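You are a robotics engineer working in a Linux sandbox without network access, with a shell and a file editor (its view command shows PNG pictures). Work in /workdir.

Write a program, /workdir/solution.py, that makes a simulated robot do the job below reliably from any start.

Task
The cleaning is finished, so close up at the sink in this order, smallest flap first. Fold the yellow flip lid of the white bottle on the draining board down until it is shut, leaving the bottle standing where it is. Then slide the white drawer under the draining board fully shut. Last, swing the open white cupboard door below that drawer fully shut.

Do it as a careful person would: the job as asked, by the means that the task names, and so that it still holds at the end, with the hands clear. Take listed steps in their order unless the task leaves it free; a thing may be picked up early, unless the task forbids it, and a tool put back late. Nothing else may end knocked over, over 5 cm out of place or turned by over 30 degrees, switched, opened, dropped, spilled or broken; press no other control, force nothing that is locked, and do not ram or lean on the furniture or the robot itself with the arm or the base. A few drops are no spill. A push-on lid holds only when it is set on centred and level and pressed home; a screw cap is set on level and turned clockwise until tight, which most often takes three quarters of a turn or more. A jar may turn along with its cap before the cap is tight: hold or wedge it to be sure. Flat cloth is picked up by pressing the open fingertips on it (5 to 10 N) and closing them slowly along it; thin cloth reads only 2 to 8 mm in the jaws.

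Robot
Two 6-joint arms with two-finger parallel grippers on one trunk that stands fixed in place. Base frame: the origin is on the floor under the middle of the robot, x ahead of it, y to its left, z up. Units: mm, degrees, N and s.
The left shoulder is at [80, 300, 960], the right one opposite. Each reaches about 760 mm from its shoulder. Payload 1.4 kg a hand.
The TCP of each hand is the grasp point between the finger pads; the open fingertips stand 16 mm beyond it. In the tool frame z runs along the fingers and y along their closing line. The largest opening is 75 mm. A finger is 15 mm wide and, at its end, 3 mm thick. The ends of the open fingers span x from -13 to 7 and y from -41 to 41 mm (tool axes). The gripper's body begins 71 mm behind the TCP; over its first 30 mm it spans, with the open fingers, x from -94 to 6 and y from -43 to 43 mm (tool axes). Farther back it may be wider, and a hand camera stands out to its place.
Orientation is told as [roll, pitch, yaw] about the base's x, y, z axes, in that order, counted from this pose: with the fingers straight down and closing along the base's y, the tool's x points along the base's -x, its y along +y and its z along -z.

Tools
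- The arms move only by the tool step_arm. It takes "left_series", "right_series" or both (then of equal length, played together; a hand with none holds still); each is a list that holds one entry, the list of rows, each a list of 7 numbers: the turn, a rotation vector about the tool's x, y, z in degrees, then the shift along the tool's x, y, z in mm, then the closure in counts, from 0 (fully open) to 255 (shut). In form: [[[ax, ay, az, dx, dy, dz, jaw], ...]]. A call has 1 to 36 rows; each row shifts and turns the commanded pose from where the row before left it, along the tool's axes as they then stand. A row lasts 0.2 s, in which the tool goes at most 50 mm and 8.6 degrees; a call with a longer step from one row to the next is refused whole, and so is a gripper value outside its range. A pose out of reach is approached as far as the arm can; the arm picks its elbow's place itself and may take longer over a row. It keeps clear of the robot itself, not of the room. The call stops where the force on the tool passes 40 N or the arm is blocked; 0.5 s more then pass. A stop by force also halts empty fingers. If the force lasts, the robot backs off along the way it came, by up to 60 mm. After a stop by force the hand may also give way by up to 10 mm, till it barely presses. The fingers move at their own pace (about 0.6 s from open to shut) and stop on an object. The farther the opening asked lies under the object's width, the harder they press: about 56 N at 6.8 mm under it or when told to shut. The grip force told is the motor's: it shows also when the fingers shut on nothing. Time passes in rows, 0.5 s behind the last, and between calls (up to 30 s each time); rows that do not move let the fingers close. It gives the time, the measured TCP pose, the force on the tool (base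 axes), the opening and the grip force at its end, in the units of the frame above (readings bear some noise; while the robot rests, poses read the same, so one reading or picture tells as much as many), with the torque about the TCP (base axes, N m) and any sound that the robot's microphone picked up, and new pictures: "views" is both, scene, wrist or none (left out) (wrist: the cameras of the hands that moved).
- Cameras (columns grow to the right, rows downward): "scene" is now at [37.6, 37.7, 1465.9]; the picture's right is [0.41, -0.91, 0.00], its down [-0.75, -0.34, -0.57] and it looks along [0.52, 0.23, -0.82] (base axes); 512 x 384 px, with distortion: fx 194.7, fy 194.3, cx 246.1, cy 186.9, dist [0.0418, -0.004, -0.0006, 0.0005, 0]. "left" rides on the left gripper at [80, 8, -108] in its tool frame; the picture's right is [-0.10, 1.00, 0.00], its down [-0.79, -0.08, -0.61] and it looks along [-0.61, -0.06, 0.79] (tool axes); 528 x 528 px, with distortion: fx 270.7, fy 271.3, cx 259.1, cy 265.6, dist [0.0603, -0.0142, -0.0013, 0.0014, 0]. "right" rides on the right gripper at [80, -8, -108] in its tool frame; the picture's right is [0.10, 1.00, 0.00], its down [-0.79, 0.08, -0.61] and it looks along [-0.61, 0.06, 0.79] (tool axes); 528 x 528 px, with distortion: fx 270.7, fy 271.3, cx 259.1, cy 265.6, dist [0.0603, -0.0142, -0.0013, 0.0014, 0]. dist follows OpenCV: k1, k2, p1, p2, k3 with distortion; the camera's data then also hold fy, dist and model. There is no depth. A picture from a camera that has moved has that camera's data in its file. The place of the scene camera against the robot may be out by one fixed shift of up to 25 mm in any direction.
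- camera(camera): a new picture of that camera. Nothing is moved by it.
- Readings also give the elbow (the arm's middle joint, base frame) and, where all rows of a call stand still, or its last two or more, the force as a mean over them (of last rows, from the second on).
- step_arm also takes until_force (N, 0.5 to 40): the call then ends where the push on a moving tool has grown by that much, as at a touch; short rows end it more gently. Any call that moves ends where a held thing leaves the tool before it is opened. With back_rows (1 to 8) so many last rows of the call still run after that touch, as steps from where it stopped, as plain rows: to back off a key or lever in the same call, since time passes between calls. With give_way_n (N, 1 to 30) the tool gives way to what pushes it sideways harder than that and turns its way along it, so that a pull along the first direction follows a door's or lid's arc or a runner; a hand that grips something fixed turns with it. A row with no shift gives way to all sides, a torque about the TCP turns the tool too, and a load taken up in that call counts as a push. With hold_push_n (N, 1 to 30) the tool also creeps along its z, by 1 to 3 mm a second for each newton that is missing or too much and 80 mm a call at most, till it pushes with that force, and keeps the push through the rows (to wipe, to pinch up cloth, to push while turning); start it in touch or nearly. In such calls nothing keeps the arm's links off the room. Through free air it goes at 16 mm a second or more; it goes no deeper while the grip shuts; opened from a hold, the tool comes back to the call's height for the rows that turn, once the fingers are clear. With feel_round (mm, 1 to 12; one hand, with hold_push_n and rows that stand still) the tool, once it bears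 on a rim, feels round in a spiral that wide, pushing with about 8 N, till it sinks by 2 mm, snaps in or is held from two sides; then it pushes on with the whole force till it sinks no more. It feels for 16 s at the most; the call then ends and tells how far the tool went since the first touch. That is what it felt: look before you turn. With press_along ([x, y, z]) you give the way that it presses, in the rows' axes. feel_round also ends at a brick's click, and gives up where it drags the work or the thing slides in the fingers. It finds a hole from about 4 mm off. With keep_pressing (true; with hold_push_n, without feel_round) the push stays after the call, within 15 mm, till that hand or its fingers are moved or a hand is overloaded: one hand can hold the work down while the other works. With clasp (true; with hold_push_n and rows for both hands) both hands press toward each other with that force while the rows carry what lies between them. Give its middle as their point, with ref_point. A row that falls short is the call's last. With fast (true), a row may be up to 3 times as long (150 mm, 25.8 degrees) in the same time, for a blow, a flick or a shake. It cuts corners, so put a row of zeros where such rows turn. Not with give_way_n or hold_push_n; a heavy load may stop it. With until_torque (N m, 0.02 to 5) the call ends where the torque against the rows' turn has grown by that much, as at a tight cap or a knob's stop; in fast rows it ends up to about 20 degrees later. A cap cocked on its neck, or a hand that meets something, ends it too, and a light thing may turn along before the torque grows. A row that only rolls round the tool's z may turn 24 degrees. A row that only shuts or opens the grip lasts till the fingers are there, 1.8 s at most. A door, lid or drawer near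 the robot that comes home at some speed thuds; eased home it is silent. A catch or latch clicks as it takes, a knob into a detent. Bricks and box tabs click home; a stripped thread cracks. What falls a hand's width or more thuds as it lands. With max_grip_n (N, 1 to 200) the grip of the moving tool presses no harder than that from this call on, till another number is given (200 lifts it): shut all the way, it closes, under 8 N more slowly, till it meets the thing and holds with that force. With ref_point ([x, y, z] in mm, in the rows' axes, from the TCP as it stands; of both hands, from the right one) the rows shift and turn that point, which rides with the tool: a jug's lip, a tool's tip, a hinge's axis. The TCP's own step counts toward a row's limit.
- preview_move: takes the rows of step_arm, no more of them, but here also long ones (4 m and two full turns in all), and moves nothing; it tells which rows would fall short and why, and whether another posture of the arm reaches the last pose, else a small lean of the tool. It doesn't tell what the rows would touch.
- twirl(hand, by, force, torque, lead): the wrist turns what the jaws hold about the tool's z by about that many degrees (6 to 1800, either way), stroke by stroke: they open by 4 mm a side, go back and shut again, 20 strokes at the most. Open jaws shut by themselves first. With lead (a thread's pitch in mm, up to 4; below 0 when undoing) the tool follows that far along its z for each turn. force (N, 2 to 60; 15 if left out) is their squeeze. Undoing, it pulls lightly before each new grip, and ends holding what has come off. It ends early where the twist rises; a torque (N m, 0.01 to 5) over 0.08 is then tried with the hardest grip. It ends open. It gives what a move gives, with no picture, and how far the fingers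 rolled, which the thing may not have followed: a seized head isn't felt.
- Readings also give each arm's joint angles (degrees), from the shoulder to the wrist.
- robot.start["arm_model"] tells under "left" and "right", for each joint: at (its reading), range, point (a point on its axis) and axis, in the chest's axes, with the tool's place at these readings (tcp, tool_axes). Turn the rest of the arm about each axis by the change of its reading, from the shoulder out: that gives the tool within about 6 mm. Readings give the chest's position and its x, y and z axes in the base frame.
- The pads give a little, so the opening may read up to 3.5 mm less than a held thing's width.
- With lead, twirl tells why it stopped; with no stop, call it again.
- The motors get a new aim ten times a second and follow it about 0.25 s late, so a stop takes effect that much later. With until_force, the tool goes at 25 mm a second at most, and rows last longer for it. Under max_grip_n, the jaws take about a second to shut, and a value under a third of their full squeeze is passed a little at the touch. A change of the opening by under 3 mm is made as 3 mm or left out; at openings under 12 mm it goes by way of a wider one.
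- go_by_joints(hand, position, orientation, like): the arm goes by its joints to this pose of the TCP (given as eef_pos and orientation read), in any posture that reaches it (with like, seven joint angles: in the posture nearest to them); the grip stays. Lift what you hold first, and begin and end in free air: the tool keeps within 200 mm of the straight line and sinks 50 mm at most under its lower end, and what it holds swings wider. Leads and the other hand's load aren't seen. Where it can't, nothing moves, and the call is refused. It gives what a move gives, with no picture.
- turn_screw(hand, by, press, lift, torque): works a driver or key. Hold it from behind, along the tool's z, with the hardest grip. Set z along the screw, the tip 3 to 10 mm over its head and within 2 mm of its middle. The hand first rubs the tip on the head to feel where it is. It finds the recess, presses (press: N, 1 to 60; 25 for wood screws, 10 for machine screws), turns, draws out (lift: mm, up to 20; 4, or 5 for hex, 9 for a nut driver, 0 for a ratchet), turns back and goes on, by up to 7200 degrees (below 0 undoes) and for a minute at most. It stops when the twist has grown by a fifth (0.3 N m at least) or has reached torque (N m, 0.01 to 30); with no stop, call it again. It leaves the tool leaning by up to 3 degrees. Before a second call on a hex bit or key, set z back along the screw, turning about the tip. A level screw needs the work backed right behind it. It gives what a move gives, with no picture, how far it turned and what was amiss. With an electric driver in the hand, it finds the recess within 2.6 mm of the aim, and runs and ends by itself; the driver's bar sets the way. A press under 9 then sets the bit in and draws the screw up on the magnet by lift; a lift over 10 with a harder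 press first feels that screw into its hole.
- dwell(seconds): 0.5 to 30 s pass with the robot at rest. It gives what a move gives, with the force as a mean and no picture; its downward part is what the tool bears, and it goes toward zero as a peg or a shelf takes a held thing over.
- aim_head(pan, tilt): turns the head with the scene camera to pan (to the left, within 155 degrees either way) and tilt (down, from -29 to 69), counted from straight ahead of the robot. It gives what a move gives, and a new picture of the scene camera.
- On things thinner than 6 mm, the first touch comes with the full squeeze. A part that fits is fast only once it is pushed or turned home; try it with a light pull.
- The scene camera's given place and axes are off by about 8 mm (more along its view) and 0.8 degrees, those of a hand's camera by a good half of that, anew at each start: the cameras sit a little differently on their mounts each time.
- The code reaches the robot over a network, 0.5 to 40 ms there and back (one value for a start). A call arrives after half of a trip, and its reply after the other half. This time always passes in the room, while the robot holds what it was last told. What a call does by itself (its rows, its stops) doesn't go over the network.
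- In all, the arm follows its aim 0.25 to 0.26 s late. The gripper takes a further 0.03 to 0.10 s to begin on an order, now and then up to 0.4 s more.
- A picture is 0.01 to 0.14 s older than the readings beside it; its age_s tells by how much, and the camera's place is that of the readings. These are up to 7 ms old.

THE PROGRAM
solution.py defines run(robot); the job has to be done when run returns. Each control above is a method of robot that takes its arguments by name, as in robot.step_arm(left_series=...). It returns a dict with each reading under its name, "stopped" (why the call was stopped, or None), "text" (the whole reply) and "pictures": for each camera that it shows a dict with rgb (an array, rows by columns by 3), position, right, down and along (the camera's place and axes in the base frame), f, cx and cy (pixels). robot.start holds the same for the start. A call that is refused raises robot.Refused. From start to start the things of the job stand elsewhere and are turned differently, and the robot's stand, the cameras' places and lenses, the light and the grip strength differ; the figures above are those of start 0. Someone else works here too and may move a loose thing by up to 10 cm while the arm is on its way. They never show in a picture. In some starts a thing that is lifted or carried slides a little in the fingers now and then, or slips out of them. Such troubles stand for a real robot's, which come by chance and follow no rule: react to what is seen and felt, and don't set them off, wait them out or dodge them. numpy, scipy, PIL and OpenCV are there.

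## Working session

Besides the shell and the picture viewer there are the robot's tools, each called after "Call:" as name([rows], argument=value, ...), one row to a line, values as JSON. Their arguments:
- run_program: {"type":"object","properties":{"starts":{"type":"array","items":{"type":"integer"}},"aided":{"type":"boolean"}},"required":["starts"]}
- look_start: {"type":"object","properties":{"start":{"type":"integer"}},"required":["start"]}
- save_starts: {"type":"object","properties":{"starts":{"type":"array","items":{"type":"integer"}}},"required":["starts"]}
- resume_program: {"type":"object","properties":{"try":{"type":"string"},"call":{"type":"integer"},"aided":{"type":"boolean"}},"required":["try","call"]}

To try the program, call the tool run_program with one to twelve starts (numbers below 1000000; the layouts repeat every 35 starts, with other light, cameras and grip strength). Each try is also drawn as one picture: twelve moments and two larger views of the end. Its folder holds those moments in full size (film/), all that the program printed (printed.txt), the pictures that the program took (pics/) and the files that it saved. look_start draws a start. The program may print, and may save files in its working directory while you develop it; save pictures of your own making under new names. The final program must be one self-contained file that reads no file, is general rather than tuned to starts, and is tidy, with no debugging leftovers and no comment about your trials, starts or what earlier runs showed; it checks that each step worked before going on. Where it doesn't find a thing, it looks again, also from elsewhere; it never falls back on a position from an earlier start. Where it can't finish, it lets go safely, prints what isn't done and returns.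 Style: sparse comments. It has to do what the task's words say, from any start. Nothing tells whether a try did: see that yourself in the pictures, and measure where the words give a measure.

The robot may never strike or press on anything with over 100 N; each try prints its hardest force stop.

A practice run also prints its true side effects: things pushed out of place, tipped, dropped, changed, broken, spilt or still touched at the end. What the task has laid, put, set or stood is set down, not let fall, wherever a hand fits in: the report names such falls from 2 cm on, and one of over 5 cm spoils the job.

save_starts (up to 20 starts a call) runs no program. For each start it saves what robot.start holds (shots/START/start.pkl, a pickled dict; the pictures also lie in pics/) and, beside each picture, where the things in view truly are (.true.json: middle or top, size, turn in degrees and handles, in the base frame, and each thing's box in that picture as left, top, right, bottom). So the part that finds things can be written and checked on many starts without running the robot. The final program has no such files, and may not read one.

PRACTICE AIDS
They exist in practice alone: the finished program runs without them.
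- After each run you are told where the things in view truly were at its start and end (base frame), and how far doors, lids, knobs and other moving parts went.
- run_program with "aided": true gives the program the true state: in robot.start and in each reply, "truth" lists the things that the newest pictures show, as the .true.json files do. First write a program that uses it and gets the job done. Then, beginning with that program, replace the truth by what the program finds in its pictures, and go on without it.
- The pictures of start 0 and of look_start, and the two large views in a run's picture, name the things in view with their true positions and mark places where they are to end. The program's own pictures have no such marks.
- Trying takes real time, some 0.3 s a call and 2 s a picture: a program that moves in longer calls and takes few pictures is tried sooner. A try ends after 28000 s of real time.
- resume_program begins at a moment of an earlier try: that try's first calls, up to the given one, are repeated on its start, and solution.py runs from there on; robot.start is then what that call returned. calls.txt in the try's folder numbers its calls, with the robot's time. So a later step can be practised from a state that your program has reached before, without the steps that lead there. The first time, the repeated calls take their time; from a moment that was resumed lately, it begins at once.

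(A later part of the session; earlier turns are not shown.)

Call:
run_program(starts=[129,94,150,164,185,199,220,234,255,269], aided=true)

```text
start 129: the program ran to its end; ended at 116 s after 59 calls; force stops 0; side effects: none; picture: runs/024_start129/film.png
truly, at the start (base frame, mm): cream cleaner flip lid middle [776.0, -171.0, 1085.0], turned to 100.0 degrees (shut 0.0, open 150.0); sink drawer middle [737.0, -154.0, 734.0], slid to 60.0 (shut 0.0, open 334.0); sink left door middle [629.0, -33.0, 390.0], turned to 20.0 degrees (shut 0.0, open 95.0); dish brush middle [712.0, -270.0, 724.0], turned 135.0 degrees; sink middle door middle [385.0, -375.0, 467.0], turned to 0.0 degrees (shut 0.0, open 95.0); cream cleaner middle [795.0, -152.0, 962.0], turned 135.0 degrees
truly, at the end (base frame, mm): cream cleaner flip lid middle [796.0, -152.0, 1069.0], turned to -0.0 degrees (shut 0.0, open 150.0); sink drawer middle [779.0, -196.0, 734.0], slid to 0.0 (shut 0.0, open 334.0); sink left door middle [671.0, -89.0, 390.0], turned to 0.0 degrees (shut 0.0, open 95.0); tap spout middle [465.0, -784.0, 1055.0], turned to 0.0 degrees (shut -65.0, open 15.0)
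truly, parts that move: cream cleaner flip lid turns from 0 (shut) to 150 (open) degrees: 100 at the start, -0 to 100 on the way, -0 at the end; sink drawer slides from 0 (shut) to 334 (open) mm: 60 at the start, -0 to 60 on the way, 0 at the end; sink left door turns from 0 (shut) to 95 (open) degrees: 20 at the start, 0 to 20 on the way, 0 at the end; sink middle door turns from 0 (shut) to 95 (open) degrees: 0 at the start, 0 to 0 on the way, 0 at the end; tap spout turns from -65 (shut) to 15 (open) degrees: 0 at the start, 0 to 0 on the way, 0 at the end; bike cleaner trigger turns from 0 (shut) to 22 (open) degrees: -0 at the start, -0 to -0 on the way, -0 at the end; chain oil button slides from 0 (shut) to 4 (open) mm: -0 at the start, -0 to -0 on the way, -0 at the end; glass cleaner trigger turns from 0 (shut) to 22 (open) degrees: -0 at the start, -0 to -0 on the way, -0 at the end
The lid, the drawer and the door are shut.

start 94: the program ran to its end; ended at 274 s after 178 calls; force stops 0; side effects: none; picture: runs/024_start94/film.png
truly, at the start (base frame, mm): cream cleaner flip lid middle [776.0, -171.0, 1085.0], turned to 100.0 degrees (shut 0.0, open 150.0); sink drawer middle [737.0, -154.0, 734.0], slid to 60.0 (shut 0.0, open 334.0); sink left door middle [629.0, -33.0, 390.0], turned to 20.0 degrees (shut 0.0, open 95.0); dish brush middle [712.0, -270.0, 724.0], turned 135.0 degrees; sink middle door middle [385.0, -375.0, 467.0], turned to 0.0 degrees (shut 0.0, open 95.0); cream cleaner middle [795.0, -152.0, 962.0], turned 135.0 degrees
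truly, at the end (base frame, mm): cream cleaner flip lid middle [794.0, -153.0, 1069.0], turned to -0.0 degrees (shut 0.0, open 150.0); sink drawer middle [779.0, -196.0, 734.0], slid to -0.0 (shut 0.0, open 334.0); sink left door middle [671.0, -89.0, 390.0], turned to 0.0 degrees (shut 0.0, open 95.0); tap spout middle [465.0, -784.0, 1055.0], turned to 0.0 degrees (shut -65.0, open 15.0)
truly, parts that move: cream cleaner flip lid turns from 0 (shut) to 150 (open) degrees: 100 at the start, -0 to 100 on the way, -0 at the end; sink drawer slides from 0 (shut) to 334 (open) mm: 60 at the start, -0 to 60 on the way, -0 at the end; sink left door turns from 0 (shut) to 95 (open) degrees: 20 at the start, 0 to 20 on the way, 0 at the end; sink middle door turns from 0 (shut) to 95 (open) degrees: 0 at the start, 0 to 0 on the way, 0 at the end; tap spout turns from -65 (shut) to 15 (open) degrees: 0 at the start, 0 to 0 on the way, 0 at the end; bike cleaner trigger turns from 0 (shut) to 22 (open) degrees: -0 at the start, -0 to -0 on the way, -0 at the end; chain oil button slides from 0 (shut) to 4 (open) mm: -0 at the start, -0 to -0 on the way, -0 at the end; glass cleaner trigger turns from 0 (shut) to 22 (open) degrees: -0 at the start, -0 to -0 on the way, -0 at the end
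Setback: the lid does not snap shut
The lid, the drawer and the door are shut.

start 150: the program ran to its end; ended at 111 s after 55 calls; force stops 0; side effects: none; picture: runs/024_start150/film.png
truly, at the start (base frame, mm): cream cleaner flip lid middle [761.0, -115.0, 1085.0], turned to 100.0 degrees (shut 0.0, open 150.0); sink drawer middle [666.0, -154.0, 734.0], slid to 60.0 (shut 0.0, open 334.0); sink left door middle [558.0, -33.0, 390.0], turned to 20.0 degrees (shut 0.0, open 95.0); dish brush middle [642.0, -270.0, 724.0], turned 135.0 degrees; chain oil middle [781.0, -435.0, 970.0], turned -145.0 degrees; sink middle door middle [314.0, -375.0, 467.0], turned to 0.0 degrees (shut 0.0, open 95.0); cream cleaner middle [781.0, -96.0, 962.0], turned 135.0 degrees
truly, at the end (base frame, mm): cream cleaner flip lid middle [781.0, -96.0, 1069.0], turned to -0.0 degrees (shut 0.0, open 150.0); sink drawer middle [709.0, -196.0, 734.0], slid to 0.0 (shut 0.0, open 334.0); sink left door middle [600.0, -89.0, 390.0], turned to -0.0 degrees (shut 0.0, open 95.0); hot tap middle [502.0, -762.0, 915.0], turned to -0.0 degrees (shut 0.0, open 120.0)
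truly, parts that move: cream cleaner flip lid turns from 0 (shut) to 150 (open) degrees: 100 at the start, -0 to 100 on the way, -0 at the end; sink drawer slides from 0 (shut) to 334 (open) mm: 60 at the start, -0 to 60 on the way, 0 at the end; sink left door turns from 0 (shut) to 95 (open) degrees: 20 at the start, 0 to 20 on the way, -0 at the end; sink middle door turns from 0 (shut) to 95 (open) degrees: 0 at the start, 0 to 0 on the way, 0 at the end; hot tap turns from 0 (shut) to 120 (open) degrees: -0 at the start, -0 to -0 on the way, -0 at the end; bike cleaner trigger turns from 0 (shut) to 22 (open) degrees: -0 at the start, -0 to -0 on the way, -0 at the end; chain oil button slides from 0 (shut) to 4 (open) mm: -0 at the start, -0 to -0 on the way, -0 at the end; glass cleaner trigger turns from 0 (shut) to 22 (open) degrees: -0 at the start, -0 to -0 on the way, -0 at the end
The lid, the drawer and the door are shut.

start 164: the program ran to its end; ended at 123 s after 62 calls; force stops 0; side effects: none; picture: runs/024_start164/film.png
truly, at the start (base frame, mm): cream cleaner flip lid middle [776.0, -171.0, 1085.0], turned to 100.0 degrees (shut 0.0, open 150.0); sink drawer middle [737.0, -154.0, 734.0], slid to 60.0 (shut 0.0, open 334.0); sink left door middle [629.0, -33.0, 390.0], turned to 20.0 degrees (shut 0.0, open 95.0); dish brush middle [712.0, -270.0, 724.0], turned 135.0 degrees; sink middle door middle [385.0, -375.0, 467.0], turned to 0.0 degrees (shut 0.0, open 95.0); cream cleaner middle [795.0, -152.0, 962.0], turned 135.0 degrees
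truly, at the end (base frame, mm): cream cleaner flip lid middle [796.0, -152.0, 1069.0], turned to -0.0 degrees (shut 0.0, open 150.0); sink drawer middle [779.0, -196.0, 734.0], slid to 0.0 (shut 0.0, open 334.0); sink left door middle [671.0, -89.0, 390.0], turned to 0.0 degrees (shut 0.0, open 95.0); tap spout middle [465.0, -784.0, 1055.0], turned to 0.0 degrees (shut -65.0, open 15.0)
truly, parts that move: cream cleaner flip lid turns from 0 (shut) to 150 (open) degrees: 100 at the start, -0 to 100 on the way, -0 at the end; sink drawer slides from 0 (shut) to 334 (open) mm: 60 at the start, -0 to 60 on the way, 0 at the end; sink left door turns from 0 (shut) to 95 (open) degrees: 20 at the start, 0 to 20 on the way, 0 at the end; sink middle door turns from 0 (shut) to 95 (open) degrees: 0 at the start, 0 to 0 on the way, 0 at the end; tap spout turns from -65 (shut) to 15 (open) degrees: 0 at the start, 0 to 0 on the way, 0 at the end; bike cleaner trigger turns from 0 (shut) to 22 (open) degrees: -0 at the start, -0 to -0 on the way, -0 at the end; chain oil button slides from 0 (shut) to 4 (open) mm: -0 at the start, -0 to -0 on the way, -0 at the end; glass cleaner trigger turns from 0 (shut) to 22 (open) degrees: -0 at the start, -0 to -0 on the way, -0 at the end
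The lid, the drawer and the door are shut.

start 185: the program ran to its end; ended at 117 s after 60 calls; force stops 0; side effects: none; picture: runs/024_start185/film.png
truly, at the start (base frame, mm): cream cleaner flip lid middle [761.0, -115.0, 1085.0], turned to 100.0 degrees (shut 0.0, open 150.0); sink drawer middle [666.0, -154.0, 734.0], slid to 60.0 (shut 0.0, open 334.0); sink left door middle [558.0, -33.0, 390.0], turned to 20.0 degrees (shut 0.0, open 95.0); dish brush middle [642.0, -270.0, 724.0], turned 135.0 degrees; chain oil middle [781.0, -435.0, 970.0], turned -145.0 degrees; sink middle door middle [314.0, -375.0, 467.0], turned to 0.0 degrees (shut 0.0, open 95.0); cream cleaner middle [781.0, -96.0, 962.0], turned 135.0 degrees; sink plug middle [691.0, -9.0, 719.0], turned 135.0 degrees
truly, at the end (base frame, mm): cream cleaner flip lid middle [781.0, -96.0, 1069.0], turned to -0.0 degrees (shut 0.0, open 150.0); sink drawer middle [709.0, -196.0, 734.0], slid to 0.0 (shut 0.0, open 334.0); sink left door middle [600.0, -89.0, 390.0], turned to 0.0 degrees (shut 0.0, open 95.0); hot tap middle [502.0, -762.0, 915.0], turned to -0.0 degrees (shut 0.0, open 120.0)
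truly, parts that move: cream cleaner flip lid turns from 0 (shut) to 150 (open) degrees: 100 at the start, -0 to 100 on the way, -0 at the end; sink drawer slides from 0 (shut) to 334 (open) mm: 60 at the start, -0 to 60 on the way, 0 at the end; sink left door turns from 0 (shut) to 95 (open) degrees: 20 at the start, 0 to 20 on the way, 0 at the end; sink middle door turns from 0 (shut) to 95 (open) degrees: 0 at the start, 0 to 0 on the way, 0 at the end; tap spout turns from -65 (shut) to 15 (open) degrees: 0 at the start, 0 to 0 on the way, 0 at the end; hot tap turns from 0 (shut) to 120 (open) degrees: -0 at the start, -0 to -0 on the way, -0 at the end; cold tap turns from 0 (shut) to 120 (open) degrees: 0 at the start, 0 to 0 on the way, 0 at the end; bike cleaner trigger turns from 0 (shut) to 22 (open) degrees: -0 at the start, -0 to -0 on the way, -0 at the end
The lid, the drawer and the door are shut.

start 199: the program ran to its end; ended at 122 s after 63 calls; force stops 0; side effects: none; picture: runs/024_start199/film.png
truly, at the start (base frame, mm): cream cleaner flip lid middle [776.0, -171.0, 1085.0], turned to 100.0 degrees (shut 0.0, open 150.0); sink drawer middle [737.0, -154.0, 734.0], slid to 60.0 (shut 0.0, open 334.0); sink left door middle [629.0, -33.0, 390.0], turned to 20.0 degrees (shut 0.0, open 95.0); dish brush middle [712.0, -270.0, 724.0], turned 135.0 degrees; sink middle door middle [385.0, -375.0, 467.0], turned to 0.0 degrees (shut 0.0, open 95.0); cream cleaner middle [795.0, -152.0, 962.0], turned 135.0 degrees
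truly, at the end (base frame, mm): cream cleaner flip lid middle [796.0, -152.0, 1069.0], turned to -0.0 degrees (shut 0.0, open 150.0); sink drawer middle [779.0, -196.0, 734.0], slid to 0.0 (shut 0.0, open 334.0); sink left door middle [671.0, -89.0, 390.0], turned to 0.0 degrees (shut 0.0, open 95.0); tap spout middle [465.0, -784.0, 1055.0], turned to 0.0 degrees (shut -65.0, open 15.0)
truly, parts that move: cream cleaner flip lid turns from 0 (shut) to 150 (open) degrees: 100 at the start, -0 to 100 on the way, -0 at the end; sink drawer slides from 0 (shut) to 334 (open) mm: 60 at the start, -0 to 60 on the way, 0 at the end; sink left door turns from 0 (shut) to 95 (open) degrees: 20 at the start, 0 to 20 on the way, 0 at the end; sink middle door turns from 0 (shut) to 95 (open) degrees: 0 at the start, 0 to 0 on the way, 0 at the end; bike cleaner trigger turns from 0 (shut) to 22 (open) degrees: -0 at the start, -0 to -0 on the way, -0 at the end; chain oil button slides from 0 (shut) to 4 (open) mm: -0 at the start, -0 to -0 on the way, -0 at the end; glass cleaner trigger turns from 0 (shut) to 22 (open) degrees: -0 at the start, -0 to -0 on the way, -0 at the end; tap spout turns from -65 (shut) to 15 (open) degrees: 0 at the start, 0 to 0 on the way, 0 at the end
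The lid, the drawer and the door are shut.

start 220: the program ran to its end; ended at 129 s after 64 calls; force stops 0; side effects: none; picture: runs/024_start220/film.png
truly, at the start (base frame, mm): cream cleaner flip lid middle [761.0, -115.0, 1085.0], turned to 100.0 degrees (shut 0.0, open 150.0); sink drawer middle [666.0, -154.0, 734.0], slid to 60.0 (shut 0.0, open 334.0); sink left door middle [558.0, -33.0, 390.0], turned to 20.0 degrees (shut 0.0, open 95.0); dish brush middle [642.0, -270.0, 724.0], turned 135.0 degrees; chain oil middle [781.0, -435.0, 970.0], turned -145.0 degrees; sink middle door middle [314.0, -375.0, 467.0], turned to 0.0 degrees (shut 0.0, open 95.0); cream cleaner middle [781.0, -96.0, 962.0], turned 135.0 degrees
truly, at the end (base frame, mm): cream cleaner flip lid middle [781.0, -96.0, 1069.0], turned to -0.0 degrees (shut 0.0, open 150.0); sink drawer middle [709.0, -196.0, 734.0], slid to 0.0 (shut 0.0, open 334.0); sink left door middle [600.0, -89.0, 390.0], turned to 0.0 degrees (shut 0.0, open 95.0); hot tap middle [502.0, -762.0, 915.0], turned to -0.0 degrees (shut 0.0, open 120.0)
truly, parts that move: cream cleaner flip lid turns from 0 (shut) to 150 (open) degrees: 100 at the start, -0 to 100 on the way, -0 at the end; sink drawer slides from 0 (shut) to 334 (open) mm: 60 at the start, -0 to 60 on the way, 0 at the end; sink left door turns from 0 (shut) to 95 (open) degrees: 20 at the start, 0 to 20 on the way, 0 at the end; sink middle door turns from 0 (shut) to 95 (open) degrees: 0 at the start, 0 to 0 on the way, 0 at the end; tap spout turns from -65 (shut) to 15 (open) degrees: 0 at the start, 0 to 0 on the way, 0 at the end; hot tap turns from 0 (shut) to 120 (open) degrees: -0 at the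 start, -0 to -0 on the way, -0 at the end; cold tap turns from 0 (shut) to 120 (open) degrees: 0 at the start, 0 to 0 on the way, 0 at the end; bike cleaner trigger turns from 0 (shut) to 22 (open) degrees: -0 at the start, -0 to -0 on the way, -0 at the end
The lid, the drawer and the door are shut.

start 234: the program ran to its end; ended at 124 s after 63 calls; force stops 0; side effects: none; picture: runs/024_start234/film.png
truly, at the start (base frame, mm): cream cleaner flip lid middle [776.0, -171.0, 1085.0], turned to 100.0 degrees (shut 0.0, open 150.0); sink drawer middle [737.0, -154.0, 734.0], slid to 60.0 (shut 0.0, open 334.0); sink left door middle [629.0, -33.0, 390.0], turned to 20.0 degrees (shut 0.0, open 95.0); dish brush middle [712.0, -270.0, 724.0], turned 135.0 degrees; sink middle door middle [385.0, -375.0, 467.0], turned to 0.0 degrees (shut 0.0, open 95.0); cream cleaner middle [795.0, -152.0, 962.0], turned 135.0 degrees
truly, at the end (base frame, mm): cream cleaner flip lid middle [796.0, -152.0, 1069.0], turned to -0.0 degrees (shut 0.0, open 150.0); sink drawer middle [779.0, -196.0, 734.0], slid to 0.0 (shut 0.0, open 334.0); sink left door middle [671.0, -89.0, 390.0], turned to 0.0 degrees (shut 0.0, open 95.0); tap spout middle [465.0, -784.0, 1055.0], turned to 0.0 degrees (shut -65.0, open 15.0)
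truly, parts that move: cream cleaner flip lid turns from 0 (shut) to 150 (open) degrees: 100 at the start, -0 to 100 on the way, -0 at the end; sink drawer slides from 0 (shut) to 334 (open) mm: 60 at the start, -0 to 60 on the way, 0 at the end; sink left door turns from 0 (shut) to 95 (open) degrees: 20 at the start, 0 to 20 on the way, 0 at the end; sink middle door turns from 0 (shut) to 95 (open) degrees: 0 at the start, 0 to 0 on the way, 0 at the end; tap spout turns from -65 (shut) to 15 (open) degrees: 0 at the start, 0 to 0 on the way, 0 at the end; bike cleaner trigger turns from 0 (shut) to 22 (open) degrees: -0 at the start, -0 to -0 on the way, -0 at the end; chain oil button slides from 0 (shut) to 4 (open) mm: -0 at the start, -0 to -0 on the way, -0 at the end; glass cleaner trigger turns from 0 (shut) to 22 (open) degrees: -0 at the start, -0 to -0 on the way, -0 at the end
The lid, the drawer and the door are shut.

start 255: the program ran to its end; ended at 112 s after 60 calls; force stops 0; side effects: none; picture: runs/024_start255/film.png
truly, at the start (base frame, mm): cream cleaner flip lid middle [761.0, -115.0, 1085.0], turned to 100.0 degrees (shut 0.0, open 150.0); sink drawer middle [666.0, -154.0, 734.0], slid to 60.0 (shut 0.0, open 334.0); sink left door middle [558.0, -33.0, 390.0], turned to 20.0 degrees (shut 0.0, open 95.0); dish brush middle [642.0, -270.0, 724.0], turned 135.0 degrees; chain oil middle [781.0, -435.0, 970.0], turned -145.0 degrees; sink middle door middle [314.0, -375.0, 467.0], turned to 0.0 degrees (shut 0.0, open 95.0); cream cleaner middle [781.0, -96.0, 962.0], turned 135.0 degrees
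truly, at the end (base frame, mm): cream cleaner flip lid middle [781.0, -96.0, 1069.0], turned to -0.0 degrees (shut 0.0, open 150.0); sink drawer middle [709.0, -196.0, 734.0], slid to 0.0 (shut 0.0, open 334.0); sink left door middle [600.0, -89.0, 390.0], turned to 0.0 degrees (shut 0.0, open 95.0); tap spout middle [394.0, -784.0, 1055.0], turned to 0.0 degrees (shut -65.0, open 15.0); hot tap middle [502.0, -762.0, 915.0], turned to -0.0 degrees (shut 0.0, open 120.0); cold tap middle [416.0, -848.0, 915.0], turned to 0.0 degrees (shut 0.0, open 120.0)
truly, parts that move: cream cleaner flip lid turns from 0 (shut) to 150 (open) degrees: 100 at the start, -0 to 100 on the way, -0 at the end; sink drawer slides from 0 (shut) to 334 (open) mm: 60 at the start, -0 to 60 on the way, 0 at the end; sink left door turns from 0 (shut) to 95 (open) degrees: 20 at the start, 0 to 20 on the way, 0 at the end; sink middle door turns from 0 (shut) to 95 (open) degrees: 0 at the start, 0 to 0 on the way, 0 at the end; tap spout turns from -65 (shut) to 15 (open) degrees: 0 at the start, 0 to 0 on the way, 0 at the end; cold tap turns from 0 (shut) to 120 (open) degrees: 0 at the start, 0 to 0 on the way, 0 at the end; hot tap turns from 0 (shut) to 120 (open) degrees: -0 at the start, -0 to -0 on the way, -0 at the end; bike cleaner trigger turns from 0 (shut) to 22 (open) degrees: -0 at the start, -0 to -0 on the way, -0 at the end
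The lid, the drawer and the door are shut.

start 269: the program ran to its end; ended at 111 s after 55 calls; force stops 0; side effects: none; picture: runs/024_start269/film.png
truly, at the start (base frame, mm): cream cleaner flip lid middle [776.0, -171.0, 1085.0], turned to 100.0 degrees (shut 0.0, open 150.0); sink drawer middle [737.0, -154.0, 734.0], slid to 60.0 (shut 0.0, open 334.0); sink left door middle [629.0, -33.0, 390.0], turned to 20.0 degrees (shut 0.0, open 95.0); dish brush middle [712.0, -270.0, 724.0], turned 135.0 degrees; sink middle door middle [385.0, -375.0, 467.0], turned to 0.0 degrees (shut 0.0, open 95.0); cream cleaner middle [795.0, -152.0, 962.0], turned 135.0 degrees
truly, at the end (base frame, mm): cream cleaner flip lid middle [796.0, -152.0, 1069.0], turned to -0.0 degrees (shut 0.0, open 150.0); sink drawer middle [779.0, -196.0, 734.0], slid to 0.0 (shut 0.0, open 334.0); sink left door middle [671.0, -89.0, 390.0], turned to 0.0 degrees (shut 0.0, open 95.0); tap spout middle [465.0, -784.0, 1055.0], turned to 0.0 degrees (shut -65.0, open 15.0)
truly, parts that move: cream cleaner flip lid turns from 0 (shut) to 150 (open) degrees: 100 at the start, -0 to 100 on the way, -0 at the end; sink drawer slides from 0 (shut) to 334 (open) mm: 60 at the start, -0 to 60 on the way, 0 at the end; sink left door turns from 0 (shut) to 95 (open) degrees: 20 at the start, 0 to 20 on the way, 0 at the end; sink middle door turns from 0 (shut) to 95 (open) degrees: 0 at the start, 0 to 0 on the way, 0 at the end; tap spout turns from -65 (shut) to 15 (open) degrees: 0 at the start, 0 to 0 on the way, 0 at the end; bike cleaner trigger turns from 0 (shut) to 22 (open) degrees: -0 at the start, -0 to -0 on the way, -0 at the end; chain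 oil button slides from 0 (shut) to 4 (open) mm: -0 at the start, -0 to -0 on the way, -0 at the end; glass cleaner trigger turns from 0 (shut) to 22 (open) degrees: -0 at the start, -0 to -0 on the way, -0 at the end
The lid, the drawer and the door are shut.
```

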